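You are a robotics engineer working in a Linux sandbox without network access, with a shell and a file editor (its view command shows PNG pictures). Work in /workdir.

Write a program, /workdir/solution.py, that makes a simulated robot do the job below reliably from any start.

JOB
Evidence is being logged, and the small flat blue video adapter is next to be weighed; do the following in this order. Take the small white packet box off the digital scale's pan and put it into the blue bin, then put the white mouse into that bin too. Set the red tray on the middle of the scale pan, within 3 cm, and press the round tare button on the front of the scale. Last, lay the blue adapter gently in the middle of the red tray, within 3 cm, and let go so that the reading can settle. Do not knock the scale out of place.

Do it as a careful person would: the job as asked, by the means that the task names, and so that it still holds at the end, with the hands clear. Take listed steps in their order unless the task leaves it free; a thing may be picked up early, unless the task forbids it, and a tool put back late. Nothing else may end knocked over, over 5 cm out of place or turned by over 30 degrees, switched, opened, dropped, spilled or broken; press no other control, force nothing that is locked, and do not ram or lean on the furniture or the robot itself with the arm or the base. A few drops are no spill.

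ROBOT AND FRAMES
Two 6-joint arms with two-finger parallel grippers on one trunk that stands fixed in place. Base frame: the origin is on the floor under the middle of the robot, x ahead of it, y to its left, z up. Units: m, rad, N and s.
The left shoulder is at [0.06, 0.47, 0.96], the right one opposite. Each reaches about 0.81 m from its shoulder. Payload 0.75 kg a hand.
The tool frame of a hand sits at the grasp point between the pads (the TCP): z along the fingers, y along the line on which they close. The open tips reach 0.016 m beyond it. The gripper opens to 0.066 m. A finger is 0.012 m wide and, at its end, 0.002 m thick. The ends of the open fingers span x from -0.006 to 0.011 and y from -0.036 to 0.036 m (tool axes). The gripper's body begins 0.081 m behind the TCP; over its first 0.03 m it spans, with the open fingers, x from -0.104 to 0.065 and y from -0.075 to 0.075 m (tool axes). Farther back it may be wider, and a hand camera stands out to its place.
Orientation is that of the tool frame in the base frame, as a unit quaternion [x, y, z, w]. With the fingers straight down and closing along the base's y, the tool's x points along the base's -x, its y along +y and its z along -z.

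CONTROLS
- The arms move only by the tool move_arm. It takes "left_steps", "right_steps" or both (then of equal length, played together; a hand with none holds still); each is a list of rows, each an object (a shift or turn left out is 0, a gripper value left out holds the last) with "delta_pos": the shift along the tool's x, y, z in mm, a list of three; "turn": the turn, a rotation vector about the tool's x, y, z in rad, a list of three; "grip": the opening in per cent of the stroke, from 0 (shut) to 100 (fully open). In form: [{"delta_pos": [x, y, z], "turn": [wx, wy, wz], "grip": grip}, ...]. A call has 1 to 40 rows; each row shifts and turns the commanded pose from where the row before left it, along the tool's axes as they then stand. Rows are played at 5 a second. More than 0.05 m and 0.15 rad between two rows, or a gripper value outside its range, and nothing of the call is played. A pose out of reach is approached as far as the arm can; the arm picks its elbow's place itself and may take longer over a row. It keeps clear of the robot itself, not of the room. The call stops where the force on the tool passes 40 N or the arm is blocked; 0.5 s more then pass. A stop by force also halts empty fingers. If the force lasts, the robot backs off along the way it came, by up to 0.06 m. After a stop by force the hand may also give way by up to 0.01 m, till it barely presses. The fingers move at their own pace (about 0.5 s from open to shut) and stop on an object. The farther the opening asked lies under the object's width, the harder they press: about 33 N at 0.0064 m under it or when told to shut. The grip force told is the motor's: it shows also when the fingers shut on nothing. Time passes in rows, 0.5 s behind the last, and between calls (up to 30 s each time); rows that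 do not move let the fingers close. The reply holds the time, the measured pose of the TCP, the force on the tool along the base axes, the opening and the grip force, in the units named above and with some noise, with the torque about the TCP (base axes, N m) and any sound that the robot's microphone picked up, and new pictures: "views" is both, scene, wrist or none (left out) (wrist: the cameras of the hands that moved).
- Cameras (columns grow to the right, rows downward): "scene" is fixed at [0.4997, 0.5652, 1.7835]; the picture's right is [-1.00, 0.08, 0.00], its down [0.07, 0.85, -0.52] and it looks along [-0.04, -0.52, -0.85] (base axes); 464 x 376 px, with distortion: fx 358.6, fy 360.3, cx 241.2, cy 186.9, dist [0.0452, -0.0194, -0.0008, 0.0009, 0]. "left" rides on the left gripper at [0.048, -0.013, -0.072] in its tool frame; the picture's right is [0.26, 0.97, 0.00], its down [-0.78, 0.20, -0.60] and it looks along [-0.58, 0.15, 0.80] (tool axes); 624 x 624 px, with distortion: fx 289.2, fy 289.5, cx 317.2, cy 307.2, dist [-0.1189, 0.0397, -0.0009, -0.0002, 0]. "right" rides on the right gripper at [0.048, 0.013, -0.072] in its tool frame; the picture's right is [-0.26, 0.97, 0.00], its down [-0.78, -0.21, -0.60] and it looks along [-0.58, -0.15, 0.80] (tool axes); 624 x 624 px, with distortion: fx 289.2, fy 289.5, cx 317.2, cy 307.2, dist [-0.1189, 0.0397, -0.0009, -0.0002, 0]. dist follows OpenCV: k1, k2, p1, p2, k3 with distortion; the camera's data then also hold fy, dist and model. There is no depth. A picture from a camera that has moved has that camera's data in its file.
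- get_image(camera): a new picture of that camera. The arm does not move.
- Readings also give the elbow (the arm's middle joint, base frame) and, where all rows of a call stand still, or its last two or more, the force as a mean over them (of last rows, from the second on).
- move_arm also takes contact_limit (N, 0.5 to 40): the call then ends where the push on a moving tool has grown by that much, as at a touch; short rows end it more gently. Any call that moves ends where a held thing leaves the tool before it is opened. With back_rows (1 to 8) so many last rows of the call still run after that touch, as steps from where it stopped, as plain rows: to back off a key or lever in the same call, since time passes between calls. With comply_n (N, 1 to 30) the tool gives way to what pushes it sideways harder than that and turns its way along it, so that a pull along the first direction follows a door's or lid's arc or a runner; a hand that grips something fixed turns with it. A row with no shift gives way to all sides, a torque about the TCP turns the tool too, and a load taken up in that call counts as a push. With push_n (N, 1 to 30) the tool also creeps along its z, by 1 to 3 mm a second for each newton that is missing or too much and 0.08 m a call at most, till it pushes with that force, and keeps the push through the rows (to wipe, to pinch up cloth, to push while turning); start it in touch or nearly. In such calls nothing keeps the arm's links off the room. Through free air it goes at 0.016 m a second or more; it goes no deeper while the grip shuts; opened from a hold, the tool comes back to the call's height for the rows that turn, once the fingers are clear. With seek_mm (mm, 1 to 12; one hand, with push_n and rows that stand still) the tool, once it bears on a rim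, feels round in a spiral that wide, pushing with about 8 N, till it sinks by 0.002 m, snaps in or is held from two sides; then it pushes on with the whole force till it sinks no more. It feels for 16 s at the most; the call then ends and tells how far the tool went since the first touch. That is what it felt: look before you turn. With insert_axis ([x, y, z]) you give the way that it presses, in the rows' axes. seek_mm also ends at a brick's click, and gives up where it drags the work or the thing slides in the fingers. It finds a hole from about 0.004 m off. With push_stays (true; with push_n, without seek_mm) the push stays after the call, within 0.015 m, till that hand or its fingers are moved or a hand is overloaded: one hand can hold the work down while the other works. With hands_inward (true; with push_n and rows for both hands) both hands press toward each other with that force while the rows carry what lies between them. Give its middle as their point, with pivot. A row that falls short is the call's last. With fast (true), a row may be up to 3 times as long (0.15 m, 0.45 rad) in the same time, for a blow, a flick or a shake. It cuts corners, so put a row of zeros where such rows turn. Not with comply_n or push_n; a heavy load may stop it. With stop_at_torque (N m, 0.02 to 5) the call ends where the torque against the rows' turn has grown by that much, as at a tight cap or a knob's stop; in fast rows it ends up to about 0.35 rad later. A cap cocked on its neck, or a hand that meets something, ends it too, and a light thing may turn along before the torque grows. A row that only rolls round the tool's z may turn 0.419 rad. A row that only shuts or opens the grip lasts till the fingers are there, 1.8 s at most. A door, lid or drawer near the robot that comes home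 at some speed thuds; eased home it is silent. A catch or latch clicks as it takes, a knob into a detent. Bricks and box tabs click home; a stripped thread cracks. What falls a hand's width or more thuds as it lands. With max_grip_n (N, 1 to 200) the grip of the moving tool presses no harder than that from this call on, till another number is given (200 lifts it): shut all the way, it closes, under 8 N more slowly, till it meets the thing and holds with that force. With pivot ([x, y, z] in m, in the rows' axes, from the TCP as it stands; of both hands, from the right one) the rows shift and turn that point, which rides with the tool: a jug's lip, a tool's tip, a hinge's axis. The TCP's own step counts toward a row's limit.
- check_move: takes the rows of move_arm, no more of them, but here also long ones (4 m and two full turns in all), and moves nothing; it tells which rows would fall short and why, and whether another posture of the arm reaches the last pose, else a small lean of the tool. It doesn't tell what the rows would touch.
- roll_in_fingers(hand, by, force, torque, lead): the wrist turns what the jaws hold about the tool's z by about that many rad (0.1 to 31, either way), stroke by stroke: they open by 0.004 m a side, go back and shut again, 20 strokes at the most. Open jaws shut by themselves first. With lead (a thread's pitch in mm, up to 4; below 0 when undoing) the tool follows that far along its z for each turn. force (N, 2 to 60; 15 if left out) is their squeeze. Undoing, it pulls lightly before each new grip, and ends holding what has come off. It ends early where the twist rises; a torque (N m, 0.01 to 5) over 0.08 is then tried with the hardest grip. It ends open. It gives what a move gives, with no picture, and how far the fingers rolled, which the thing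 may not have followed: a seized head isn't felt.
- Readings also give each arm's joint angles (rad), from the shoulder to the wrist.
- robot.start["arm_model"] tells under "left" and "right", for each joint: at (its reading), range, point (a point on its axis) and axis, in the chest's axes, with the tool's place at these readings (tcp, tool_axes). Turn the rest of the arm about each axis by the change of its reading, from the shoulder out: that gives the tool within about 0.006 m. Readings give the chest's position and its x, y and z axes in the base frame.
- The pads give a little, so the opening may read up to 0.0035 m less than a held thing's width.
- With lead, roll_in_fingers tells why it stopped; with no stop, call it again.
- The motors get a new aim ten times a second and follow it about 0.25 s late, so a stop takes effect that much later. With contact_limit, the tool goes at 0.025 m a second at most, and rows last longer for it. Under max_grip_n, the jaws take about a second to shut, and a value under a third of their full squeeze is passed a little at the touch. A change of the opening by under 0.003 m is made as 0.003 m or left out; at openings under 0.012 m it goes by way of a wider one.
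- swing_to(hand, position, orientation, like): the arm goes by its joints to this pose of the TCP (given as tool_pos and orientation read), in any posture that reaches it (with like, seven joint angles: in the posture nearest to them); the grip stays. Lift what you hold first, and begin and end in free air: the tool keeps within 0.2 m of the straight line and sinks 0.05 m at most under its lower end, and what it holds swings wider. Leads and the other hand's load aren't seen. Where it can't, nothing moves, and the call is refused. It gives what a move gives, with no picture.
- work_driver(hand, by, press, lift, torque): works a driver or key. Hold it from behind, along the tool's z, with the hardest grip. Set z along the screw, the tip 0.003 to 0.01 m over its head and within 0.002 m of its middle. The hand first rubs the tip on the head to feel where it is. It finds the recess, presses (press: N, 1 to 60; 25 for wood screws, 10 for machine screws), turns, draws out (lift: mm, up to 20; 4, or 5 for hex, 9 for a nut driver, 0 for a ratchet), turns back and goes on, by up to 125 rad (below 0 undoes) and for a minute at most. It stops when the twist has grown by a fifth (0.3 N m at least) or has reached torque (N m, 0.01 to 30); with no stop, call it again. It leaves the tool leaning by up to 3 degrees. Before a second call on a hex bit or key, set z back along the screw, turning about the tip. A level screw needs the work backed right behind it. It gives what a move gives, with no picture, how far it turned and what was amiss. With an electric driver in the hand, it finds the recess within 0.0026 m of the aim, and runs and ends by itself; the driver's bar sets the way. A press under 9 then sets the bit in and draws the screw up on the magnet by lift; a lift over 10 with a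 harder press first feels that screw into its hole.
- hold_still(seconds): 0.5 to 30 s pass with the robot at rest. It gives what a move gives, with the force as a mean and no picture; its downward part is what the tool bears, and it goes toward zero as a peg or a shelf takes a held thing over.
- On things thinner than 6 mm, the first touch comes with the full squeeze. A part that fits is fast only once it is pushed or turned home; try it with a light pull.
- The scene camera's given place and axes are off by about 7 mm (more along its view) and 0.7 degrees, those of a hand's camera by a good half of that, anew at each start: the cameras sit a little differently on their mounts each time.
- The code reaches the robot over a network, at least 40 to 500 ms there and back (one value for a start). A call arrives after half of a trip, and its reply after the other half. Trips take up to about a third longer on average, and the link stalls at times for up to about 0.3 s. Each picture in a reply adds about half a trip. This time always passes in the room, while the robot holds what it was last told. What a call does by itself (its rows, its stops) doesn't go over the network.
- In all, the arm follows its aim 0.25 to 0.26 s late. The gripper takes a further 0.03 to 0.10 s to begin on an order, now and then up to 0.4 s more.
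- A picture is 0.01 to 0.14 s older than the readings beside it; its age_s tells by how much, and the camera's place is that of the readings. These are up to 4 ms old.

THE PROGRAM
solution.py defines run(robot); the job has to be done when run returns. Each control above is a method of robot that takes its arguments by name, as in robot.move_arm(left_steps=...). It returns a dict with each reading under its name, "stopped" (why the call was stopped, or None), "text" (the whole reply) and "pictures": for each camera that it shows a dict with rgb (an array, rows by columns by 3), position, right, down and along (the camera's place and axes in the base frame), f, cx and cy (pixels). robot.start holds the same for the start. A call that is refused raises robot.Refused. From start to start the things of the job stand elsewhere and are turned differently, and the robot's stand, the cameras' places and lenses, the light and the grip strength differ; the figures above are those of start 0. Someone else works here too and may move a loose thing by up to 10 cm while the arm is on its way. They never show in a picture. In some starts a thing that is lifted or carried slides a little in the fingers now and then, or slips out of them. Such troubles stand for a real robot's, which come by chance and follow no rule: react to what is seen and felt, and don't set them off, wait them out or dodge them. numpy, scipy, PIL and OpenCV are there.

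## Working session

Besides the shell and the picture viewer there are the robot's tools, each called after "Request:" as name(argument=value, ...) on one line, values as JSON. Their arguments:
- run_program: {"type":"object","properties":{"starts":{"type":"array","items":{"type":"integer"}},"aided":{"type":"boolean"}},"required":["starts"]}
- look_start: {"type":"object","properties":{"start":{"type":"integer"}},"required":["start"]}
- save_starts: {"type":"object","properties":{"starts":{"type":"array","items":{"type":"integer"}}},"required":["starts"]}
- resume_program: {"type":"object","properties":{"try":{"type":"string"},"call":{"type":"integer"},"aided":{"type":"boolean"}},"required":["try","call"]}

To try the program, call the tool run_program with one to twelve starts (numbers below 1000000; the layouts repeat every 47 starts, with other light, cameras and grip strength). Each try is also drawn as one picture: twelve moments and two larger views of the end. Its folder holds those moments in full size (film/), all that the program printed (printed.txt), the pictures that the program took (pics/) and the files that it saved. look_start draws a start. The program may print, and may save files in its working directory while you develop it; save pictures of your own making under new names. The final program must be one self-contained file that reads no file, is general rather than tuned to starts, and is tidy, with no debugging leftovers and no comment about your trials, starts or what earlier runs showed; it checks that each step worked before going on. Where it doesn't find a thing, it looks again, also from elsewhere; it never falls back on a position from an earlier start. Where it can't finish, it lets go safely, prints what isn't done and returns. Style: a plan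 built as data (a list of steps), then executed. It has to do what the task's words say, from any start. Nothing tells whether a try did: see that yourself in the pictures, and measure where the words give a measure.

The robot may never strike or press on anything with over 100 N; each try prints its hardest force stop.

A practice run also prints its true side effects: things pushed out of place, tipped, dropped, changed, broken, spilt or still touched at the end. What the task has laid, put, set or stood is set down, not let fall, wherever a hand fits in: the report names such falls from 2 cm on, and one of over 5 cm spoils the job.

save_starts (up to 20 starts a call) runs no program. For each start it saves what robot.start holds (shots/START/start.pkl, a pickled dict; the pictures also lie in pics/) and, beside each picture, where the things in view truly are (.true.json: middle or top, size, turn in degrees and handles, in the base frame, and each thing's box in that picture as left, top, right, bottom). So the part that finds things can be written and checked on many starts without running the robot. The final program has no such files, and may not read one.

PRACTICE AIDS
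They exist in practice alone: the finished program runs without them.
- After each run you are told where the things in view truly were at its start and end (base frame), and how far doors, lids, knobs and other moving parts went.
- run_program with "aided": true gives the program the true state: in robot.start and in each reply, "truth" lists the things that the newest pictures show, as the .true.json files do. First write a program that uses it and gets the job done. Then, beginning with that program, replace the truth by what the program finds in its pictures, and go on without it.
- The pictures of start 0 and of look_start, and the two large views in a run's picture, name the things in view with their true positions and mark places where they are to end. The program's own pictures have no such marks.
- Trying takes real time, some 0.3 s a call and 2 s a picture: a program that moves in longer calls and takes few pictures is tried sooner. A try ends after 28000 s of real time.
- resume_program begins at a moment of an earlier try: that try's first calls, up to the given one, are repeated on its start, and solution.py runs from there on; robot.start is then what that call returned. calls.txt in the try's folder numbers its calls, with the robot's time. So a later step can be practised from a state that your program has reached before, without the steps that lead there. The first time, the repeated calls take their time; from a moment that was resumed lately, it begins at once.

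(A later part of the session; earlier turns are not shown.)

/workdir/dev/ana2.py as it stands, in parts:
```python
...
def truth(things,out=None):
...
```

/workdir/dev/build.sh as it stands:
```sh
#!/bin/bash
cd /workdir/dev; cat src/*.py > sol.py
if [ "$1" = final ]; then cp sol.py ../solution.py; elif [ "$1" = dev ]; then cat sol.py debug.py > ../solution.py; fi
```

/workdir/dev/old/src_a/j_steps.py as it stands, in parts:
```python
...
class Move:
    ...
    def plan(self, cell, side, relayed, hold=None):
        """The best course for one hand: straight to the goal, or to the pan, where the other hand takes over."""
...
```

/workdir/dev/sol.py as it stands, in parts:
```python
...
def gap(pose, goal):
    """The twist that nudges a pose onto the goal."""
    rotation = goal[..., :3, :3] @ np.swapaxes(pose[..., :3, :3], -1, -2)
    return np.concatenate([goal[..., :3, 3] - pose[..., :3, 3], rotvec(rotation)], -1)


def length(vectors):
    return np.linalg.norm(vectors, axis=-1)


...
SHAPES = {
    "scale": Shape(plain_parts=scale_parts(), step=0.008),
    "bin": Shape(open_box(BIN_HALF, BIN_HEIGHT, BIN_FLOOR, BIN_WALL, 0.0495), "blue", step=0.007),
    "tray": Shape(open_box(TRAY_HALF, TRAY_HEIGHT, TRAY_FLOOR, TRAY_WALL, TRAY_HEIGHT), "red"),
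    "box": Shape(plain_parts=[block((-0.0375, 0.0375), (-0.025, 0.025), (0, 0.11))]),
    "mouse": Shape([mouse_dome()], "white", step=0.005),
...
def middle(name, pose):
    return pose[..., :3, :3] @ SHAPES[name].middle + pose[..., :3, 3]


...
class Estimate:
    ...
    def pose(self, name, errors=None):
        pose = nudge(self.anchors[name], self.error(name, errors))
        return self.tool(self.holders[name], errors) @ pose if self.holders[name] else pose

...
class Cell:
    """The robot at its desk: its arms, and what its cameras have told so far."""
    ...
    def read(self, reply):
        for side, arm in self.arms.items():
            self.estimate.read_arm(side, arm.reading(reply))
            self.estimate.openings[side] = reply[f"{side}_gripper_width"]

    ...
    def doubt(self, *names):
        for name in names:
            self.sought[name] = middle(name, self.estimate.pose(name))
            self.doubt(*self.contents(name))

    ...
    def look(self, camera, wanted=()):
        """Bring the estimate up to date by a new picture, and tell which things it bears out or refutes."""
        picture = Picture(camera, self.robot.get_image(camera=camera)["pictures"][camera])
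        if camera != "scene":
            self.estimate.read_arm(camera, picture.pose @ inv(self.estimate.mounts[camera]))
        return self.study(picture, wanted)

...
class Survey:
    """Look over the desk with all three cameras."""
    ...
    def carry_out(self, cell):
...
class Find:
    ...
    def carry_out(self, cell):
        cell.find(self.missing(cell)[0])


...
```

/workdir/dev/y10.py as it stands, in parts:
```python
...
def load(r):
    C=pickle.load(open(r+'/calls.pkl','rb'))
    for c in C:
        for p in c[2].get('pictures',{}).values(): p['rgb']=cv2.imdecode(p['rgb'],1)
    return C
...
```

```bash
cd /workdir; cat dev/src/i_*.py
```

```text
# ---------------------------------------------------------------- looking

RESTING = spreads((0.012, 0.012, 0.0005), (0.4, 0.4, 10))
IN_HAND = spreads((0.004, 0.001, 0.004), (2, 5, 2))
FAR_CORNERS = (0.42, 0.46)  # a hand that only looks keeps out of them, as tall things may stand there
PARKED = {"left": frame((0.3, 0.48, 1.12), pointing(-15 * DEGREE, 20 * DEGREE)),
          "right": frame((0.31, -0.38, 1.12), pointing(25 * DEGREE, 20 * DEGREE))}


class Cell:
    """The robot at its desk: its arms, and what its cameras have told so far."""

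    def __init__(self, robot):
        self.robot, self.estimate = robot, Estimate()
        self.arms = {side: Arm(side, self) for side in SHOULDERS}
        self.sought = {}  # the things that need a close look, with the spot where each was last
        self.uncalibrated = set(SHOULDERS)  # the cameras whose places their own fingers have yet to tell
        self.courses, self.surveyed, self.tared = {}, False, False
        self.read(robot.start)
        for side, arm in self.arms.items():
            camera = Picture(side, robot.start["pictures"][side]).pose
            self.estimate.mounts[side] = inv(arm.reading(robot.start)) @ camera
        self.study(Picture("scene", robot.start["pictures"]["scene"]), ["scale", "box"])

    def read(self, reply):
        for side, arm in self.arms.items():
            self.estimate.read_arm(side, arm.reading(reply))
            self.estimate.openings[side] = reply[f"{side}_gripper_width"]

    def standing(self):
        """The poses of the known things that no hand holds."""
        return {name: self.estimate.pose(name) for name, holder in self.estimate.holders.items() if not holder}

    def unknown(self, *names):
        return [name for name in names if name not in self.estimate.anchors]

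    def contents(self, owner):
        if owner not in ("bin", "tray"):
            return []
        shape, to_owner = SHAPES[owner], inv(self.estimate.pose(owner))
        return [name for name, pose in self.standing().items() if name != owner
                and (np.abs(middle(name, to_owner @ pose) - shape.middle) < (shape.high - shape.low) / 2).all()]

    def doubt(self, *names):
        for name in names:
            self.sought[name] = middle(name, self.estimate.pose(name))
            self.doubt(*self.contents(name))

    def take(self, name, side, course):
        """Note that a hand holds the thing; what lies in it has to be found anew, and an empty tray tared anew."""
        contents = self.contents(name)
        self.tared &= name != "tray" or bool(contents)
        for other in contents:
            self.estimate.lose(other)
        self.courses[name] = course
        self.estimate.put(name, self.estimate.pose(name), IN_HAND, side)

    def dropped(self, name):
        self.doubt(name)
        self.estimate.lose(name)
        raise Setback(f"the {name} slipped out of the fingers")

    def bumped(self, arm):
        points = apply(arm.tool, arm.balls(arm.opening)[:, :3])
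        self.doubt(*(name for name, pose in self.standing().items()
                     if name != "scale" and SHAPES[name].distance(pose, points).min() < 0.06))
        raise Setback(f"the {arm.side} arm was stopped")

    def look(self, camera, wanted=()):
        """Bring the estimate up to date by a new picture, and tell which things it bears out or refutes."""
        picture = Picture(camera, self.robot.get_image(camera=camera)["pictures"][camera])
        if camera != "scene":
            self.estimate.read_arm(camera, picture.pose @ inv(self.estimate.mounts[camera]))
        return self.study(picture, wanted)

    def confirm(self, name, *cameras, unseen=False):
        """Make sure that the thing is where it is taken to be; the first camera that can tell decides."""
        verdicts = [self.look(camera, [name]) for camera in cameras]
        if not next((verdict[name] for verdict in verdicts if name in verdict), unseen):
            self.doubt(name)
            raise Setback(f"the {name} is not where it was")

    def study(self, picture, wanted):
        """Fit the known things to the picture, and search it for the wanted ones."""
        if picture.camera in self.uncalibrated:
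            self.uncalibrated.remove(picture.camera)
            self.estimate = self.register(picture, FINGERS).estimate
        estimate = self.estimate
        for name, holder in estimate.holders.items():
            if holder:
                estimate.drift(name, 1.0, IN_HAND / 2)
            else:
                play = 0.0003 if name == "scale" else 0.003 if name in wanted else 0.001
                estimate.drift(name, (1, 1, 0, 0, 0, 1), spreads((play, play, 0.0005), (0.3, 0.3, 600 * play)))
        names, load = list(estimate.anchors), estimate.held_by(picture.camera)
        if picture.camera != "scene" and not load:
            names += FINGERS
        view = self.register(picture, names)
        if view.support.get(load, 1) < SUPPORTED:
            estimate.drift(load, 1.0, 2 * IN_HAND)
            view = self.register(picture, names)
        supports, shares = dict(view.support), dict(view.seen_share)
        if min(supports.values(), default=1) < SUPPORTED:
            names = [name for name in names if supports.get(name, 1) >= SUPPORTED]
            view = self.register(picture, names)
        found = {}
        for name in wanted:
            pose = self.search_for(view, name, supports.get(name, 0), shares.get(name, 0))
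            if pose is not None:
                found[name] = pose
                view.estimate.put(name, pose, RESTING)
        for name, pose in found.items():
            if name in estimate.anchors:
                self.doubt(*self.contents(name))
            estimate.put(name, pose, RESTING)
        if found:
            view = View(picture, estimate).fit(list(dict.fromkeys([*names, *found])), view.estimate.errors)
        self.estimate = view.estimate
        verdicts = {name: support >= SUPPORTED for name, support in supports.items()
                    if (support >= SUPPORTED and shares[name] > 0.2) or (support < REFUTED and shares[name] > 0.3)}
        return {**verdicts, **dict.fromkeys(found, True)}

    def register(self, picture, names):
        """The best fit of these bodies to the picture, out of several beginnings."""
        guesses = View(picture, self.estimate).guesses(names)
        starts = [(errors, STAGES) for errors in [None, *guesses[:1]]] + [(errors, STAGES[1:]) for errors in guesses]
        fits = [View(picture, self.estimate).fit(names, *start) for start in starts]
        return max(fits, key=lambda fit: fit.merit - fit.strain / 4)

    def search_for(self, view, name, support, share):
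        """A pose for the thing that fits clearly better than the one it has, if any. Only a hand's camera is
        sharp enough to overrule what is known."""
        estimate, rests = view.estimate, RESTS.get(name, [np.eye(3)])
        if name in estimate.anchors:
            if view.picture.camera == "scene" or support > (CLEAR if name == "scale" else 0.97):
                return None
            if share < 0.3 and name not in self.sought:
                return None
            pose, score = search(view, name, middle(name, estimate.pose(name)), 0.03 if support > CLEAR else 0.13, rests)
            return pose if score > support * share ** 0.2 + 0.03 else None
        if name in self.sought:
            return search(view, name, self.sought[name], 0.22, rests)[0]
        if name == "box" and "scale" in estimate.anchors and not self.surveyed:
            return search(view, name, estimate.pose("scale")[:3, 3] + PAN_TOP * UP, 0.2, rests[:1])[0]
        return search(view, name, np.zeros(3), 9, rests if self.surveyed else rests[:1])[0]

    def use(self, side):
        """The arm, once the other one is out of its way."""
        self.park(other_side(side))
        return self.arms[side]

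    def parked(self, side):
        return near(self.arms[side].tool, PARKED[side], 0.04, 0.3)

    def park(self, side):
        if not self.parked(side):
            self.arms[side].travel(PARKED[side], FULL_OPENING, 0.02)

    def viewpoint(self, side, spot, aside):
        """The cost and the pose from which a hand's camera best sees the spot from above, past fingers and load."""
        arm, mount, count = self.arms[side], self.estimate.mounts[side], 3000
        way = spot - SHOULDERS[side]
        tools = frame(spot * (1, 1, 0) + RANDOM.uniform((-0.3, -0.25, 1.0), (0.1, 0.25, 1.2), (count, 3)),
                      pointing(np.arctan2(way[1], way[0]) + RANDOM.uniform(-1.2, 1.2, count), RANDOM.uniform(0, 1, count)))
        tools = within_reach(side, tools, -0.03)
        probes = apply(inv(tools @ mount), spot + np.vstack([ring(0.04, 4), ring(0.12, 8)])).reshape(-1, 3)
        hidden = np.abs(probes[:, :2]).max(1) > probes[:, 2]
        before = [(FINGER, place) for place in finger_places(arm.opening if arm.load else FULL_OPENING)]
        for shape, pose in before + ([(SHAPES[arm.load], arm.hold)] if arm.load else []):
            hidden |= shape.hits(inv(mount) @ pose, probes, shrink=-0.005).any(0)
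        off = (tools @ mount)[:, :3, 3] - spot - (0, aside, 0.28)
        costs = 30 * hidden.reshape(count, -1).mean(1) + (length(off) / 0.08) ** 2 + awkwardness(side, tools)
        best = np.argsort(costs)[:1000]
        balls = arm.balls(FULL_OPENING)
        x, y, _ = np.moveaxis(apply(tools[best], balls[:, :3]), -1, 0)
        cornered = np.minimum(x - FAR_CORNERS[0], np.abs(y) - FAR_CORNERS[1]) + balls[:, 3]
        costs = costs[best] + crowding(tools[best], balls, self.standing(), 0.04) + excess(cornered.max(1), 0, 0.005)
        return costs.min() + 2 * self.parked(side), tools[best[costs.argmin()]]

    def look_at(self, spot, name, aside=0.0):
        """Bring a hand's camera to bear on a spot, and tell whether it shows the thing."""
        views = {side: self.viewpoint(side, spot, aside) for side in SHOULDERS}
        side = min(views, key=lambda side: views[side][0])
        self.use(side).travel(views[side][1], FULL_OPENING, 0.02)
        return self.look(side, [name]).get(name)

    def find_again(self, name):
        """Look from three sides at the spot where the thing was last."""
        spot = self.sought[name]
        spot[2] = self.estimate.ground(name, spot[None])[0]
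        found = any(self.look_at(spot + 0.02 * UP, name, aside) for aside in (0.0, 0.12, -0.12))
        del self.sought[name]
        if found:
            return True
        if name in ("box", "mouse") and DESK_TOP < spot[2] < DESK_TOP + BIN_HEIGHT:
            self.estimate.put(name, resting(name, np.eye(3), spot), RESTING)  # it went into the bin, and is not outside
            return True
        self.estimate.lose(name)
        return False

    def find(self, name):
        """Look for a thing where it was, then all over the desk; a sighting counts once a close look confirms it."""
        if name in self.sought and self.find_again(name):
            return
        for y, x in itertools.product((0.4, -0.2, 0.1, -0.5), (0.42, 0.62)):
            if self.look("scene", [name]).get(name):
                self.doubt(name)
                if self.find_again(name):
                    return
            if self.look_at(np.array([x, y, DESK_TOP]), name):
                self.doubt(name)
                if self.find_again(name):
                    return
        raise Setback(f"the {name} is nowhere to be seen")
```

```bash
cd /workdir; cat dev/src/j_*.py; cat dev/debug.py; cat dev/lg.sh dev/y10.py; ls runs | tail -30
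```

```text
# ---------------------------------------------------------------- the steps

def follows(old, new):
    """The motion on the level that takes one pose of a thing to another."""
    return nudge(old, gap(old, new) * (1, 1, 0, 0, 0, 1)) @ inv(old)


def set_down(cell, arm, goal, way):
    """Lower the load till it stands, let go and draw back."""
    name = arm.load
    arm.follow(within_reach(arm.side, line(arm.tool, shift(goal, -0.006 * UP), SLOW / 2), UTMOST), touching=True)
    pose = cell.estimate.pose(name)
    arm.grip(release_opening(name))
    spot = middle(name, pose)
    spot[2] = cell.estimate.ground(name, spot[None])[0]
    cell.estimate.put(name, resting(name, levelled(pose), spot), RESTING / 2)
    arm.withdraw(way, LOWERING)


class Survey:
    """Look over the desk with all three cameras."""
    name = None

    def __str__(self):
        return "look over the desk"

    def holds(self, cell):
        return cell.surveyed

    def carry_out(self, cell):
        for side in SHOULDERS:
            cell.park(side)
        cell.look("scene", cell.unknown("scale", "box"))
        cell.look("right", cell.unknown("scale", "bin", "tray", "mouse"))
        cell.look("left", cell.unknown("scale", "adapter"))
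        cell.doubt(*{"bin", "mouse"} & set(cell.standing()))
        cell.surveyed = True


class Find:
    """Take a close look at each thing that is missing or in doubt."""
    name = None

    def __str__(self):
        return "find the things"

    def missing(self, cell):
        """What lay in the tray when it was lifted is looked for once the tray stands again."""
        unknown = [] if cell.estimate.holders.get("tray") else cell.unknown(*SHAPES)
        return [name for name in SHAPES if name in cell.sought or name in unknown]

    def holds(self, cell):
        return not self.missing(cell)

    def carry_out(self, cell):
        cell.find(self.missing(cell)[0])


@dataclass
class Move:
    """Set a thing on the surface of another: anywhere on it, or on its middle."""
    name: str
    owner: str
    centred: bool = False
    room_for: str = None  # a thing that is to be put beside it next

    def __str__(self):
        return f"put the {self.name} {'on' if self.owner == 'scale' else 'into'} the {self.owner}"

    def holds(self, cell):
        poses = cell.standing()
        if self.name not in poses or self.owner not in poses:
            return False
        height, half = SURFACES[self.owner]
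        local = inv(poses[self.owner]) @ poses[self.name]
        offset = middle(self.name, local)[:2]
        lowest = apply(local, SHAPES[self.name].corners)[:, 2].min()
        return abs(lowest - height) < 0.005 and (length(offset) < 0.02 if self.centred else (np.abs(offset) < half).all())

    def poses(self, cell):
        return {**cell.standing(), self.name: cell.estimate.pose(self.name)}

    def choose(self, cell, arm=None):
        """The best course: straight to the goal, or by way of the pan, where a hand takes the thing anew."""
        def distance(side, name):
            return length((poses[name][:3, 3] - SHOULDERS[side])[:2])

        poses, hold = self.poses(cell), arm.hold if arm else None
        sides = sorted(SHOULDERS, key=lambda side: distance(side, self.owner))
        takers = [arm.side] if arm else [side for side in sides if distance(side, self.name) < 0.76]
        putters = [side for side in sides if distance(side, self.owner) < 0.82]
        options = [(0, [Transfer(side, self.name, self.owner, self.centred, hold)]) for side in takers if side in putters]
        options += [(8, [Transfer(taker, self.name, "scale", False, hold), Transfer(putter, self.name, self.owner, self.centred)])
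                    for taker in takers for putter in putters if arm or taker != putter]
        after = [Transfer(sides[0], self.room_for, self.owner, False)] if self.room_for else []
        best, least = None, 300
        for handicap, transfers in options:
            if least > handicap + 5 * len(transfers + after):
                course = best_course(transfers + after, poses)
                if course.cost + handicap < least:
                    best, least = course, course.cost + handicap
        if best is None:
            cell.doubt(*{self.name, self.owner} & set(cell.standing()) - {"scale"})
            raise Setback(f"no hand gets the {self.name} there")
        return best

    def revise(self, cell, arm):
        """The course for the thing as it now sits in the fingers."""
        old = cell.courses[self.name]
        course = best_course([replace(old.transfers[0], hold=arm.hold), *old.transfers[1:]], self.poses(cell), old.choices)
        return course if course.cost < old.cost + 15 else self.choose(cell, arm)

    def pick(self, cell, course):
        """Close in on the thing, aiming anew by each picture, then grip it and lift it."""
        name, arm, handling = self.name, cell.use(course.transfers[0].side), HANDLING[self.name]
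        planned = cell.estimate.pose(name)

        def aim(distance):
            pose = cell.estimate.pose(name)
            if not near(pose, planned, 0.025, 15 * DEGREE):
                raise Setback(f"the {name} is not where it was")
            return backed_off(arm.side, follows(planned, pose) @ course.grasp, course.grasp_way, distance)

        arm.travel(aim(HOVER), approach_opening(name))
        cell.confirm(name, arm.side)
        arm.go(aim(HOVER), tolerance=0.005)
        arm.go(aim(0.035), tolerance=0.004)
        cell.confirm(name, arm.side, unseen=True)
        arm.go(aim(0.028), tolerance=0.002)
        arm.go(aim(0.0), SLOW, tolerance=0.0025)
        arm.grip(0.0, max_grip_n=handling.force)
        if not max(handling.width - 0.007, 0.0004) < arm.opening < handling.width + 0.005:
            arm.grip(approach_opening(name))
            arm.withdraw(UP, HOVER)
            cell.doubt(name)
            raise Setback(f"the fingers missed the {name}")
        cell.take(name, arm.side, course)
        arm.withdraw(course.grasp_way, 0.035)
        cell.look(arm.side)

    def place(self, cell, arm):
        """Carry the thing over its place, aim anew by what the cameras show, and set it down."""
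        def aim(distance):
            pose = cell.estimate.pose(owner)
            if not near(pose, planned, 0.015, 8 * DEGREE):
                raise Setback(f"the {owner} is not where it was")
            if not near(arm.hold, hold, 0.015, 12 * DEGREE):
                raise Setback(f"the {self.name} has slid in the fingers")
            return backed_off(arm.side, follows(planned, pose) @ course.target @ inv(arm.hold), course.target_way, distance)

        course, hold = self.revise(cell, arm), arm.hold
        owner = course.transfers[0].owner
        planned = cell.estimate.pose(owner)
        arm.travel(aim(LOWERING))
        cell.confirm(owner, arm.side, "scene", unseen=True)
        arm.go(aim(LOWERING), tolerance=0.005)
        arm.go(aim(0.06), tolerance=0.006)
        arm.go(aim(0.02), tolerance=0.004)
        cell.confirm(owner, arm.side, unseen=True)
        arm.go(aim(0.012), tolerance=0.003)
        set_down(cell, arm, aim(0.0), course.target_way)
        cell.confirm(self.name, arm.side)

    def carry_out(self, cell):
        if not cell.estimate.holders[self.name]:
            self.pick(cell, self.choose(cell))
        self.place(cell, cell.use(cell.estimate.holders[self.name]))


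class Tare:
    """Press the tare button with the shut fingertips, ever harder, till it clicks."""
    name = None

    def __str__(self):
        return "press the tare button"

    def holds(self, cell):
        return cell.tared

    def carry_out(self, cell):
        def aim(distance):
            return cell.estimate.pose("scale") @ BUTTON @ frame((distance + TIP) * UP, DOWN)

        arm = cell.use(min(SHOULDERS, key=lambda side: length(aim(0)[:3, 3] - SHOULDERS[side])))
        arm.travel(aim(0.06), FULL_OPENING)
        cell.confirm("scale", arm.side, unseen=True)
        arm.go(aim(0.025), tolerance=0.004)
        cell.look(arm.side)
        arm.grip(0.0, max_grip_n=20)
        arm.go(aim(0.008), SLOW)
        depth = 0.001
        for _ in range(7):
            heard = "click" in arm.follow(line(aim(depth), aim(depth - 0.004), SLOW / 2), touching=True)["text"]
            depth -= 0.004
            if heard:
                cell.tared = True
                arm.follow(line(aim(depth), aim(depth - 0.004), SLOW / 2), touching=True)
                break
        arm.withdraw(-aim(0)[:3, 2], 0.06)
        if not cell.tared:
            raise Setback("the button did not click")


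class StandBack:
    """Take the hands away and look at everything once more."""
    name = None

    def __str__(self):
        return "take the hands away"

    def holds(self, cell):
        return all(map(cell.parked, SHOULDERS))

    def carry_out(self, cell):
        for side in SHOULDERS:
            cell.park(side)
        verdicts = cell.look("scene")
        cell.doubt(*(name for name in ("tray", "adapter") if not verdicts.get(name, True)))


PLAN = [
    Survey(),
    Find(),
    Move("box", "bin", room_for="mouse"),
    Move("mouse", "bin"),
    Move("tray", "scale", centred=True),
    Tare(),
    Move("adapter", "tray", centred=True),
    StandBack(),
]
MOST_SETBACKS, MOST_ROUNDS = 7, 60


def open_steps(cell):
    """The steps that do not hold, in their order, but after the looking first the one whose thing is in a hand."""
    steps = [step for step in PLAN if not step.holds(cell)]
    return sorted(steps, key=lambda step: not (isinstance(step, (Survey, Find)) or cell.estimate.holders.get(step.name)))


def let_go(cell):
    """Put back what the hands still hold, and take them away."""
    for side, arm in cell.arms.items():
        if arm.load:
            course = cell.courses[arm.load]
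            arm.travel(backed_off(side, course.grasp, course.grasp_way, HOVER))
            set_down(cell, arm, course.grasp, course.grasp_way)
        cell.park(side)


def run(robot):
    cell, setbacks = Cell(robot), Counter()
    for _ in range(MOST_ROUNDS):
        steps = open_steps(cell)
        if not steps:
            return
        if setbacks[str(steps[0])] >= MOST_SETBACKS:
            break
        try:
            steps[0].carry_out(cell)
        except (Setback, robot.Refused) as setback:
            setbacks[str(steps[0])] += 1
            print(f"{steps[0]}: {setback}")
    for _ in range(3):
        with contextlib.suppress(Setback, robot.Refused):
            let_go(cell)
    print("not done:", "; ".join(map(str, open_steps(cell))))


# ======== development only
import pickle as _pk, time as _time, traceback as _tb
_LOG = open("dbg.txt", "w")
_CALLS = []; _STUD = []
np.set_printoptions(precision=3, suppress=True, linewidth=220)
_NAMES={'parcel scale':'scale','parts bin':'bin','reject tray':'tray','screen wipes box':'box','mouse':'mouse','video adapter':'adapter'}
_T = {}
def _d(*a): print(*a, file=_LOG, flush=True)
def _truth(things):
    for t in things or []:
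        n=_NAMES.get(t['name'])
        if n is None or (n=='mouse' and abs(t['centre'][0]-0.52)<0.06 and t['yaw']==-95 and t['centre'][1]<-0.35): continue
        _T[n]=t
class _Spy:
    def __init__(s, r): s.r=r; s.start=r.start; s.Refused=r.Refused; s.n=0; s.t=0; _truth(r.start.get('truth')); _CALLS.append(('start',{},r.start))
    def __getattr__(s, k):
        f=getattr(s.r,k)
        def g(**kw):
            rep=f(**kw); s.n+=1; _truth(rep.get('truth')); _CALLS.append((k,kw,rep)); s.t=rep.get('t',s.t)
            extra=[l for l in rep['text'].split('\n') if not l.startswith(('t:','left_','right_','left joints','right joints','chest','truth','stops so far')) and k!='get_image']
            if rep.get('stopped') or extra: _d('   #%d'%s.n,'STOP' if rep.get('stopped') else 'text',str(extra)[:170])
            return rep
        return g
def _draw(view):
    im=np.ascontiguousarray(view.picture.rgb[...,::-1]);B=view.bodies()
    for n,e in view.edges(list(B)).items():
        e.search(4);tot=e.pull(B[n][1],1.5)[1]
        for u,f,o in zip(e.pixels,tot,e.outline): cv2.circle(im,tuple(np.round(u).astype(int)),1,((0,255,0) if o else (255,255,0)) if f>0.2 else (255,0,255),-1)
    return im
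def _wrap(cls,name,fn):
    old=getattr(cls,name)
    setattr(cls,name,lambda self,*a,**k: fn(old,self,*a,**k))
def _study(old,self,picture,wanted):
    _STUD.append((self.robot.n,picture.camera,list(wanted),copy.deepcopy(self.estimate.__dict__),copy.deepcopy(self.sought),self.surveyed))
    t=_time.process_time();res=old(self,picture,wanted);est=self.estimate;v=View(picture,est);B=v.bodies();out=''
    for n,e in v.edges(list(B)).items():
        e.search(4);sup=np.where(e.spill(),-1,np.minimum(e.pull(B[n][1],1.5)[1]/0.4,1))[e.outline].mean()
        out+=' | %s%s %.2f/%.1f'%({'first finger':'0','second finger':'1'}.get(n,n[:3]),{True:'',False:'!',None:'?'}[res.get(n)],sup,e.seen_share)
        if n in _T:
            t_=_T[n];p=est.pose(n);c=middle(n,p) if n!='scale' else p[:3,3]+(-0.02,0,0.21)
            per=180 if n in('box','tray') else 360
            y=(np.degrees(np.arctan2(p[1,0],p[0,0]))-t_['yaw']-90*(n=='scale')+per/2)%per-per/2
            out+=' (%.0f %.0f %.0f y%.0f'%(*((c-t_['centre'])*1000),y)+(' t%.0f/%.0f)'%(np.degrees(np.arccos(min(1,p[2,2]))),t_['tilt']) if est.holders[n] or t_['tilt'] else ')')
    _d('#%d look %s %s %.1fs'%(self.robot.n,picture.camera,list(wanted),_time.process_time()-t)+out)
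    cv2.imwrite('v%03d.jpg'%self.robot.n,_draw(v),[1,85])
    return res
_wrap(Cell,'study',_study)
def _follow(old,self,path,opening=None,touching=False,**k):
    rep=old(self,path,opening,touching,**k);g=gap(path[-1],self.tool)
    _d('   #%d t%.0f %s n%d to %s err %s %s F%s w%.1f%s'%(self.cell.robot.n,self.cell.robot.t,self.side[0],len(path),path[-1][:3,3],np.round(g[:3]*1000,1),np.round(np.degrees(length(g[3:])),1),rep[self.side+'_ft_force'],self.opening*1000,(' touch' if touching else '')+' b%.0f/%.0f e%.2f'%(*(self.bias[1:3]*1000),self.joints[2])))
    return rep
_wrap(Arm,'follow',_follow)
def _grip(old,self,o,**k):
    old(self,o,**k);_d('   #%d grip %.0f -> %.1f force %s'%(self.cell.robot.n,o*1000,self.opening*1000,_CALLS[-1][2][self.side+'_grasp_force']))
_wrap(Arm,'grip',_grip)
_bc=best_course
def best_course(transfers,poses,start=None):
    t=_time.process_time();c=_bc(transfers,poses,start)
    _d('plan',' '.join('%s:%s>%s'%(x.side[0],x.name,x.owner) for x in transfers),'cost %.1f'%c.cost,'tilt %.0f'%np.degrees(np.arccos(-c.grasp[2,2])),'target',c.target[:3,3],'lean %.0f'%np.degrees(np.arccos(min(1,c.target[2,2]))),'%.1fs'%(_time.process_time()-t))
    return c
_init=Setback.__init__
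def _sb(self,*a): _d('SETBACK',*a); _init(self,*a)
Setback.__init__=_sb
_run=run
def run(robot):
    try: _run(_Spy(robot))
    except Exception: _d(_tb.format_exc()); print(_tb.format_exc()[-600:])
    finally:
        for c in _CALLS:
            for p in c[2].get('pictures',{}).values(): p['rgb']=cv2.imencode('.png',p['rgb'],[16,1])[1]
        _pk.dump(_CALLS,open('calls.pkl','wb'));_pk.dump(_STUD,open('studies.pkl','wb'))
#!/bin/bash
# compact log: lg.sh run from to
awk -v a=$2 -v b=$3 '{ if (match($0,/#[0-9]+/)) n=substr($0,RSTART+1,RLENGTH-1)+0; if (n>=a && n<=b) print }' /workdir/runs/$1/dbg.txt | sed -E 's/ \| [01]\? [0-9./]+//g; s/ \| [01] [0-9./]+//g; s/ \| [a-z]+\? [0-9./]+( \([^)]*\))?//g; s/  +/ /g; s/\(the readings are.*//; s/, ([-0-9])/,\1/g' | cut -c1-${4:-210}
from ana2 import *
import glob
def load(r):
    C=pickle.load(open(r+'/calls.pkl','rb'))
    for c in C:
        for p in c[2].get('pictures',{}).values(): p['rgb']=cv2.imdecode(p['rgb'],1)
    return C
if __name__=='__main__':
  items=[];SHAPES['bin']=Shape(open_box(BIN_HALF,BIN_HEIGHT,BIN_FLOOR,0.004,0.0495),'blue',step=0.007)
  for r in sorted(glob.glob('../runs/013*'))[:10]:
    C=load(r);e0=fresh(C[0][2]);T={};last=C[0][2]
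    for i,(k,kw,rep) in enumerate(C):
        truth(rep.get('truth') or [],T)
        if k=='move_arm': last=rep
        if k!='get_image' or kw['camera']=='scene' or 'bin' not in T: continue
        h=kw['camera'];pic=Picture(h,rep['pictures'][h])
        if length(pic.pose[:3,3]-(T['bin']@frame([0,-0.1,0.05]))[:3,3])>0.2: continue
        e=copy.deepcopy(e0)
        for s in SHOULDERS: e.read_arm(s,read(last,s));e.openings[s]=last[s+'_gripper_width']
        e.put('bin',T['bin'],spreads(0.001,0.3))
        fits=[];v=View(pic,e)
        for g in [None]+v.guesses(['bin'])+v.guesses(['bin']): fits.append(View(pic,e).fit(['bin'],g))
        b=max(fits,key=lambda f:f.merit)
        if b.seen_share['bin']>0.15: items.append((pic,e,b.estimate.errors,r,i))
  print()
  for fh,w,g,dh in [(0.0495,0.004,0,0),(0.0495,0.005,0,0),(0.0495,0.0045,0,0),(0.0495,0.004,0.001,0),(0.0495,0.004,-0.001,0),(0.0495,0.004,0,0.001),(0.0495,0.004,0,-0.001),(0.0485,0.004,0,0),(0.0503,0.004,0,0)]:
    SHAPES['bin']=Shape(open_box(BIN_HALF+g,BIN_HEIGHT+dh,BIN_FLOOR,w,fh),'blue',step=0.007)
    m=0;sup=[]
    for pic,e,er,r,i in items:
        f=View(pic,e).fit(['bin'],er)
        if 'bin' in f.found_edges:
            m+=np.minimum(f.found_edges['bin'].pull(f.bodies()['bin'][1],1.0)[1],1).mean();sup.append(f.support['bin'])
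    print(fh,w,g,dh,'%.3f %.3f'%(m/len(items),np.mean(sup)))
010_start7
011_start45
012_start0
012_start31
012_start45
012_start7
013_start10
013_start11
013_start12
013_start14
013_start15
013_start16
013_start17
013_start26
013_start30
013_start45
013_start6
013_start9
014_start18
014_start19
014_start20
014_start21
014_start22
014_start24
014_start25
014_start30
014_start34
014_start36
014_start6
014_start9
```

```bash
cd /workdir; cat dev/ana2.py | head -40; bash dev/lg.sh 014_start36 0 24 330
```

```text
from sol import *
import sol,pickle,json,time
np.set_printoptions(precision=3,suppress=True,linewidth=200)
NAMES={'parcel scale':'scale','parts bin':'bin','reject tray':'tray','screen wipes box':'box','mouse':'mouse','video adapter':'adapter'}
def truth(things,out=None):
    out={} if out is None else out
    for t in things:
        n=NAMES.get(t['name'])
        if n is None: continue
        if n=='mouse' and abs(t['centre'][0]-0.52)<0.06 and t['yaw']==-95 and t['centre'][1]<-0.35: continue
        T=frame([*t['centre'][:2],t['foot_top_z'][0]],about(2,np.radians(t['yaw'])))
        if n=='scale': T=T@frame([0,0.02,0],about(2,np.pi/2))
        if n=='adapter': T=T@frame([0,0.006,0])
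        out[n]=T
    return out
def shot(s):
    T={}
    for c in['scene','left','right']: truth(json.load(open(f'/workdir/shots/{s}/pics/000_{c}.true.json'))['things'],T)
    return pickle.load(open(f'/workdir/shots/{s}/start.pkl','rb')),T
def read(rep,h): return frame(rep[h+'_tool_pos'],Rotation.from_quat(rep[h+'_orientation']).as_matrix())
def fresh(st):
    e=Estimate()
    for h in SHOULDERS:
        e.read_arm(h,read(st,h));e.openings[h]=st[h+'_gripper_width'];e.mounts[h]=inv(read(st,h))@Picture(h,st['pictures'][h]).pose
    return e
def draw(view,z=1,names=None):
    pic=view.picture
    im=cv2.resize(pic.rgb[...,::-1],None,fx=z,fy=z,interpolation=cv2.INTER_CUBIC);B=view.bodies()
    for n,e in view.edges(names or list(B)).items():
        e.search(4);tot=e.pull(B[n][1],1.5)[1]
        for u,f,o in zip(e.pixels,tot,e.outline): cv2.circle(im,tuple(np.round((u+.5)*z-.5).astype(int)),1,((0,255,0) if o else (255,255,0)) if f>0.2 else (255,0,255),-1)
    return im
def err(n,a,b):
    g=gap(b,a);per={'box':180,'tray':180}.get(n,360);y=(np.degrees(g[5])+per/2)%per-per/2
    return '%4.0f %4.0f %3.0f %4.0f'%(*(g[:3]*1000),y)
#0 look scene ['scale', 'box'] 3.8s | sca 0.99/1.0 (-1 -11 -0 y-0) | box 1.00/1.0 (-0 -11 0 y-1)
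 #1 t6 l n8 to [0.3 0.48 1.12] err [ 0.1 -0.3 -2. ] 0.2 F[10.0,2.0,9.9] w66.1 b-0/-6 e1.75
 #2 t10 r n12 to [ 0.31 -0.38 1.12] err [-0.3 0.7 -1.6] 0.5 F[10.5,5.0,9.2] w66.1 b-5/-0 e1.70
#3 look scene [] 0.4s | sca 0.99/0.9 (-1 -11 -0 y-0) | box 1.00/1.0 (0 -11 -0 y-1)
#4 look right ['bin', 'tray', 'mouse'] 9.1s | bin 0.79/0.7 (1 21 0 y0) | tra 1.00/1.0 (-2 15 1 y1) | mou 1.00/0.6 (-3 30 1 y-0)
#5 look left ['adapter'] 1.8s | ada 1.00/1.0 (4 -12 -0 y0)
 #6 t25 r n12 to [ 0.543 -0.225 1.029] err [ 0.8 -3.9 -1.1] 0.3 F[-25.5,-8.7,-9.0] w66.1 b-1/-9 e0.74
#7 look right ['bin'] 2.3s | box 0.85/0.6 (-1 -19 -0 y-3) | bin 0.93/0.8 (-1 20 0 y-1) | mou 0.93/1.0 (-7 28 1 y1)
 #8 t30 r n10 to [ 0.425 -0.15 1.056] err [-1.9 -0.3 -0.1] 0.4 F[21.3,16.2,7.9] w66.1 b-5/-1 e0.78
#9 look right ['mouse'] 1.2s | box 0.79/0.3 (-2 -21 -0 y-3) | bin 1.00/0.3 (-2 19 -0 y-0) | mou 0.96/1.0 (-7 22 1 y2)
plan r:box>bin r:mouse>bin cost 24.2 tilt 63 target [ 0.65 -0.118 0.845] lean 1 25.3s
plan l:box>scale r:box>bin r:mouse>bin cost 22.3 tilt 46 target [0.45 0.012 0.946] lean 1 49.0s
 #10 t67 r n31 to [0.432 0.023 1.066] err [-5.8 -3.6 -5.2] 0.8 F[-4.1,-12.5,-0.5] w66.1 b0/-13 e0.75
 #11 t68 r n1 to [0.432 0.023 1.066] err [ 0.6 -1.3 -0. ] 0.6 F[-10.2,-26.6,-6.9] w66.1 b-4/-4 e0.66
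#12 look right ['box'] 3.9s | box 0.87/0.8 (34 14 0 y83) | bin 0.99/0.4 (-3 17 -0 y1)
SETBACK the box is not where it was
plan r:box>bin r:mouse>bin cost 24.4 tilt 66 target [ 0.633 -0.124 0.846] lean 2 21.4s
plan l:box>scale r:box>bin r:mouse>bin cost 23.6 tilt 61 target [0.454 0.003 0.946] lean 1 46.1s
 #14 t110 r n20 to [ 0.536 -0.017 1.074] err [-0.2 -4.9 -4.1] 0.5 F[-2.4,-2.8,2.7] w66.1 b-9/1 e0.79
#15 look right ['box'] 4.9s | sca 0.91/0.5 (1 -16 -0 y0) | box 1.00/0.6 (3 -11 0 y-1)
SETBACK the box is not where it was
plan r:box>bin r:mouse>bin cost 24.8 tilt 64 target [ 0.612 -0.123 0.846] lean 2 23.6s
plan l:box>scale r:box>bin r:mouse>bin cost 21.6 tilt 43 target [0.446 0.003 0.946] lean 1 42.0s
 #17 t154 r n20 to [0.434 0.03 1.059] err [-5.6 12.4 0.4] 1.8 F[1.1,5.1,6.1] w66.1 b3/-11 e0.61
 #18 t156 r n1 to [0.434 0.03 1.059] err [ 1.8 -0.3 0.1] 0.4 F[4.2,11.4,3.9] w66.1 b-5/1 e0.66
#19 look right ['box'] 1.1s | sca 0.66/0.4 (1 -16 -0 y0) | box 1.00/0.7 (2 -5 0 y-10) | bin 0.96/0.4 (2 11 0 y1)
 #21 t168 r n4 to [0.433 0.038 1.059] err [ -0.9 3.6 -23.4] 2.4 F[9.2,21.8,1.1] w66.1 b-17/-3 e0.16
 #22 t170 r n1 to [0.433 0.038 1.059] err [ 0.1 0.9 -3.6] 0.6 F[-3.8,-11.7,-6.6] w66.1 b-5/-15 e0.21
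 #23 t173 r n3 to [0.458 0.033 1.045] err [ 0.2 -1.9 1.4] 0.5 F[-7.9,-15.1,-1.0] w66.1 b-1/-18 e0.17
#24 look right ['box'] 1.0s | box 0.99/0.6 (-1 -1 0 y-8) | bin 1.00/0.5 (3 10 0 y1)
```

```bash
cd /workdir/runs/014_start36; python3 -c "
import cv2,numpy as np
ims=[cv2.imread('v%03d.jpg'%n) for n in (4,7,9,12,15,19)]
cv2.imwrite('/tmp/m.png',np.vstack([np.hstack(ims[:3]),np.hstack(ims[3:])]))"
```

```text
(no output)
```

View /tmp/m.png

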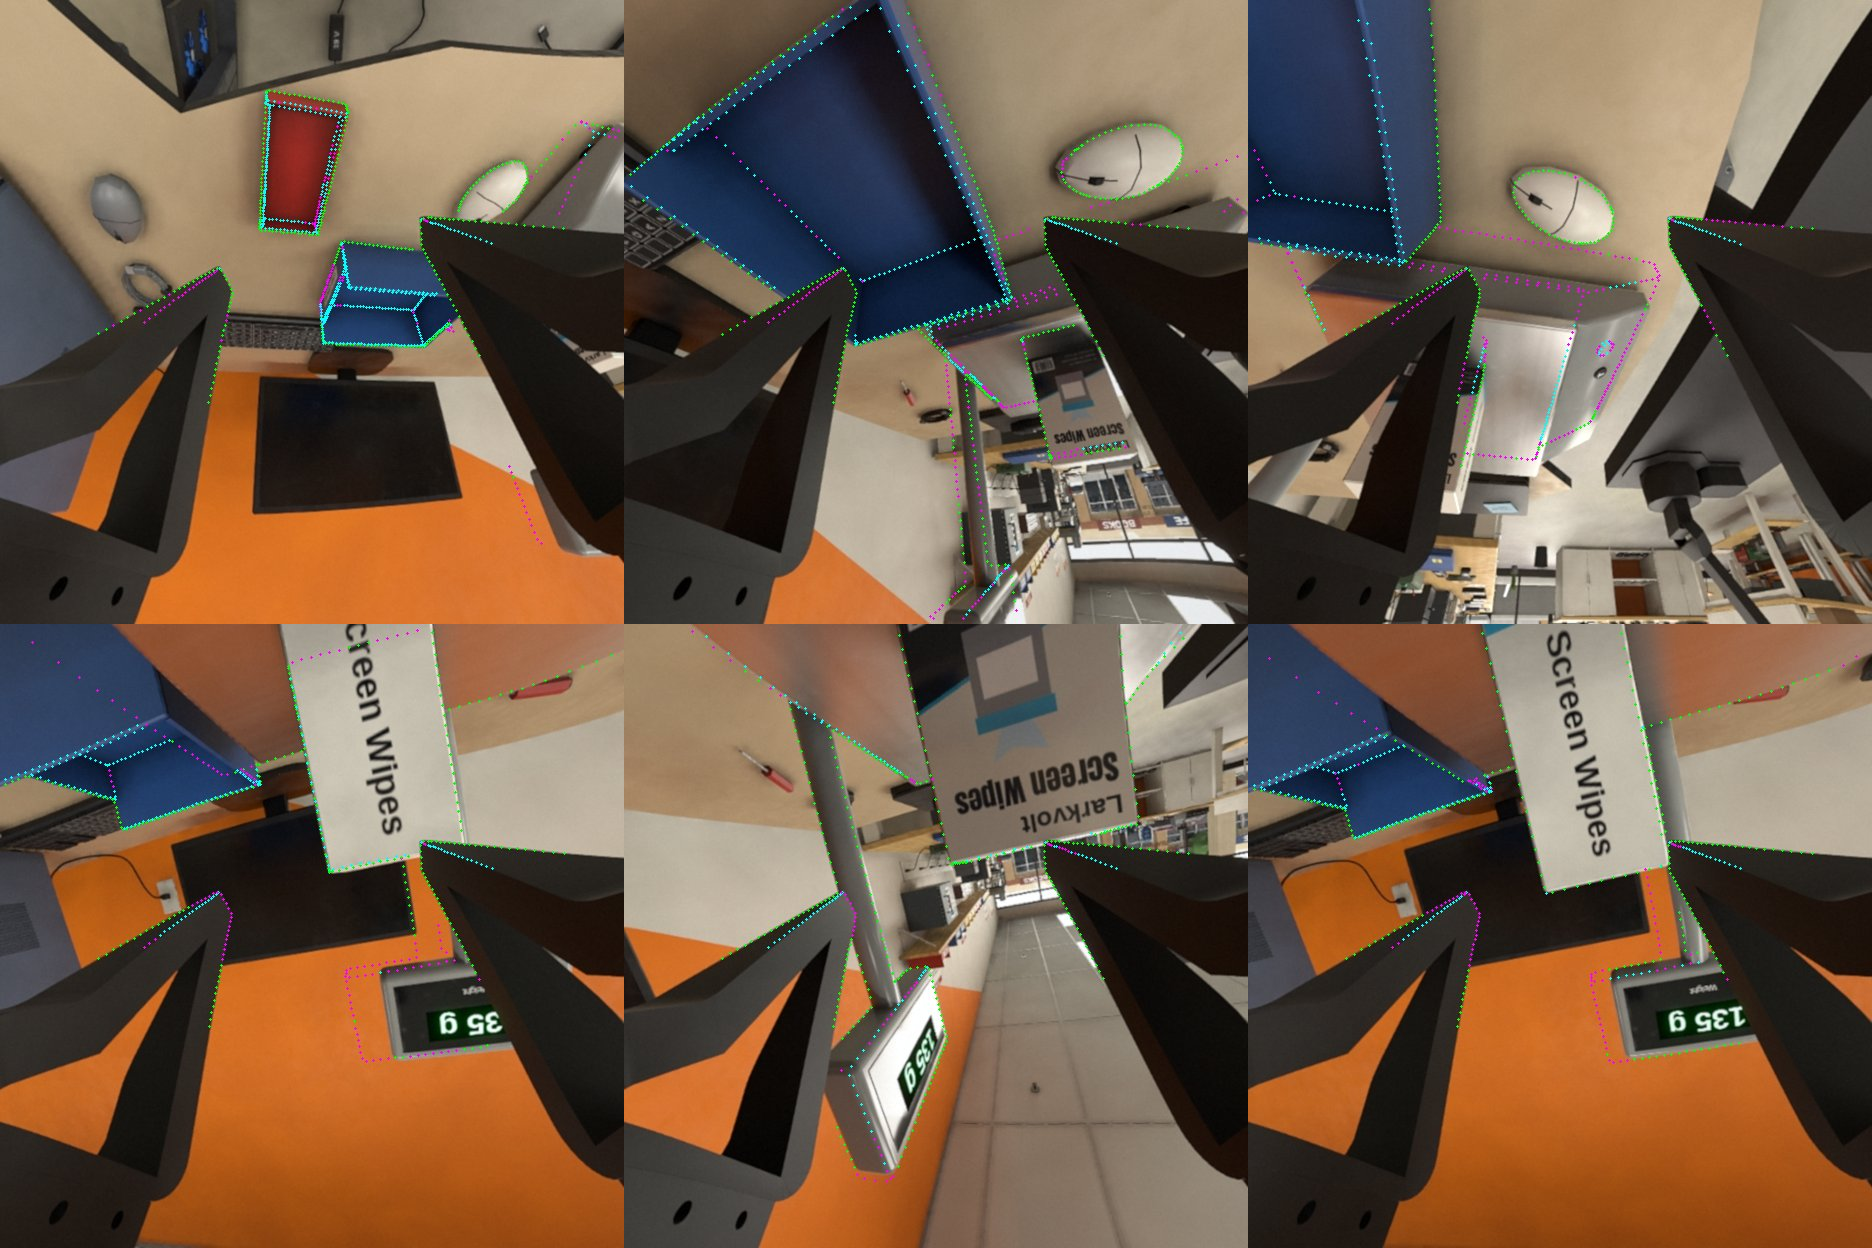

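```bash
cd /workdir/dev; cat > rp.py <<'EOF'
"""replay perception up to the first grip"""
from y10 import *
import re,sys,ast
from multiprocessing import Pool
class R:
    Refused=KeyError
    def get_image(s,camera): return s.reps[camera]
def state(cell,T):
    e=cell.estimate;out='';D=[]
    for n in SHAPES:
        if n in e.anchors and n in T:
            g=gap(T[n],e.pose(n));d=(middle(n,e.pose(n))-middle(n,T[n]))*1000 if n!='scale' else g[:3]*1000
            out+=' %s(%.0f %.0f)'%(n[:3],*d[:2])
            if n!='adapter': D.append(d[:2])
    D=np.array(D)
    return out,length(D[:,None]-D[None]).max()
def replay(r,verbose=False):
    sol.RANDOM=np.random.default_rng(1)
    C=load(r);T=truth(C[0][2]['truth']);log=open(r+'/dbg.txt').read()
    looks={int(m[1]):ast.literal_eval(m[2]) for m in re.finditer(r'^#(\d+) look \w+ (\[.*?\])',log,re.M)}
    planned=[int(m[1]) for m in re.finditer(r'^plan.*\n\s*#(\d+)',log,re.M)][0]
    rob=R();rob.start=C[0][2];cell=Cell(rob);out=[]
    first=[i for i,c in enumerate(C) if c[0]=='get_image'];nsur=first.index(next(i for i in first if C[i][1]['camera']=='left'))+1
    for i in range(1,first[0]): cell.read(C[i][2])
    rob.reps={C[i][1]['camera']:C[i][2] for i in first[:nsur]}
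    for i in first[:nsur]: truth(C[i][2].get('truth') or [],T)
    cell.park=lambda s:None
    Survey().carry_out(cell);cell.sought={}
    o,w=state(cell,T);out.append('%s survey %.0f %s'%(r[8:],w,o));W=[w]
    for i in range(first[nsur-1]+1,len(C)):
        k,kw,rep=C[i]
        if k=='move_arm':
            if 'max_grip_n' in kw: break
            cell.read(rep);continue
        if i not in looks: continue
        truth(rep.get('truth') or [],T)
        if i<planned:
            for n in looks[i]:
                if n in cell.estimate.anchors: cell.doubt(n)
        rob.reps={kw['camera']:rep};v=cell.look(kw['camera'],looks[i]);cell.sought={}
        o,w=state(cell,T);W.append(w);out.append('   #%d %s %s %.0f %s %s'%(i,kw['camera'],looks[i],w,o,' '.join(n[:3]+'!'*(not x) for n,x in v.items() if 'finger' not in n)))
    return '\n'.join(out) if verbose else '%s %s | %s'%(r[8:],np.round(W).astype(int),o)
if __name__=='__main__':
    runs=sum([sorted(glob.glob('../runs/'+a)) for a in sys.argv[1:]],[])
    if len(runs)==1: print(replay(runs[0],True))
    else:
        with Pool(2) as p:
            for o in p.imap(replay,runs): print(o,flush=True)
EOF
export OMP_NUM_THREADS=1; bash build.sh; time python3 rp.py 014_start36
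```

```text
014_start36 survey 47  sca(1 -15) bin(1 24) tra(-2 17) box(1 -15) mou(-3 31) ada(3 -13)
   #7 right ['bin'] 50  sca(-2 -20) bin(-2 19) tra(-6 14) box(-2 -22) mou(-9 27) ada(1 -19) sca box bin mou
   #9 right ['mouse'] 45  sca(-3 -22) bin(-3 18) tra(-5 13) box(-2 -24) mou(-7 21) ada(0 -20) box bin mou
   #12 right ['box'] 92  sca(-4 -25) bin(-3 15) tra(-4 10) box(82 -6) mou(-7 17) ada(-2 -24) bin box
   #15 right ['box'] 42  sca(-3 -25) bin(-2 15) tra(-4 10) box(-11 7) mou(-7 17) ada(-2 -24) box
   #19 right ['box'] 40  sca(-4 -24) bin(-4 10) tra(-5 9) box(-5 7) mou(-7 16) ada(-2 -23) sca box bin
   #24 right ['box'] 40  sca(-4 -24) bin(-4 9) tra(-5 9) box(-9 10) mou(-7 16) ada(-2 -23) box bin
real	0m34.811s
user	0m34.376s
sys	0m0.363s
```

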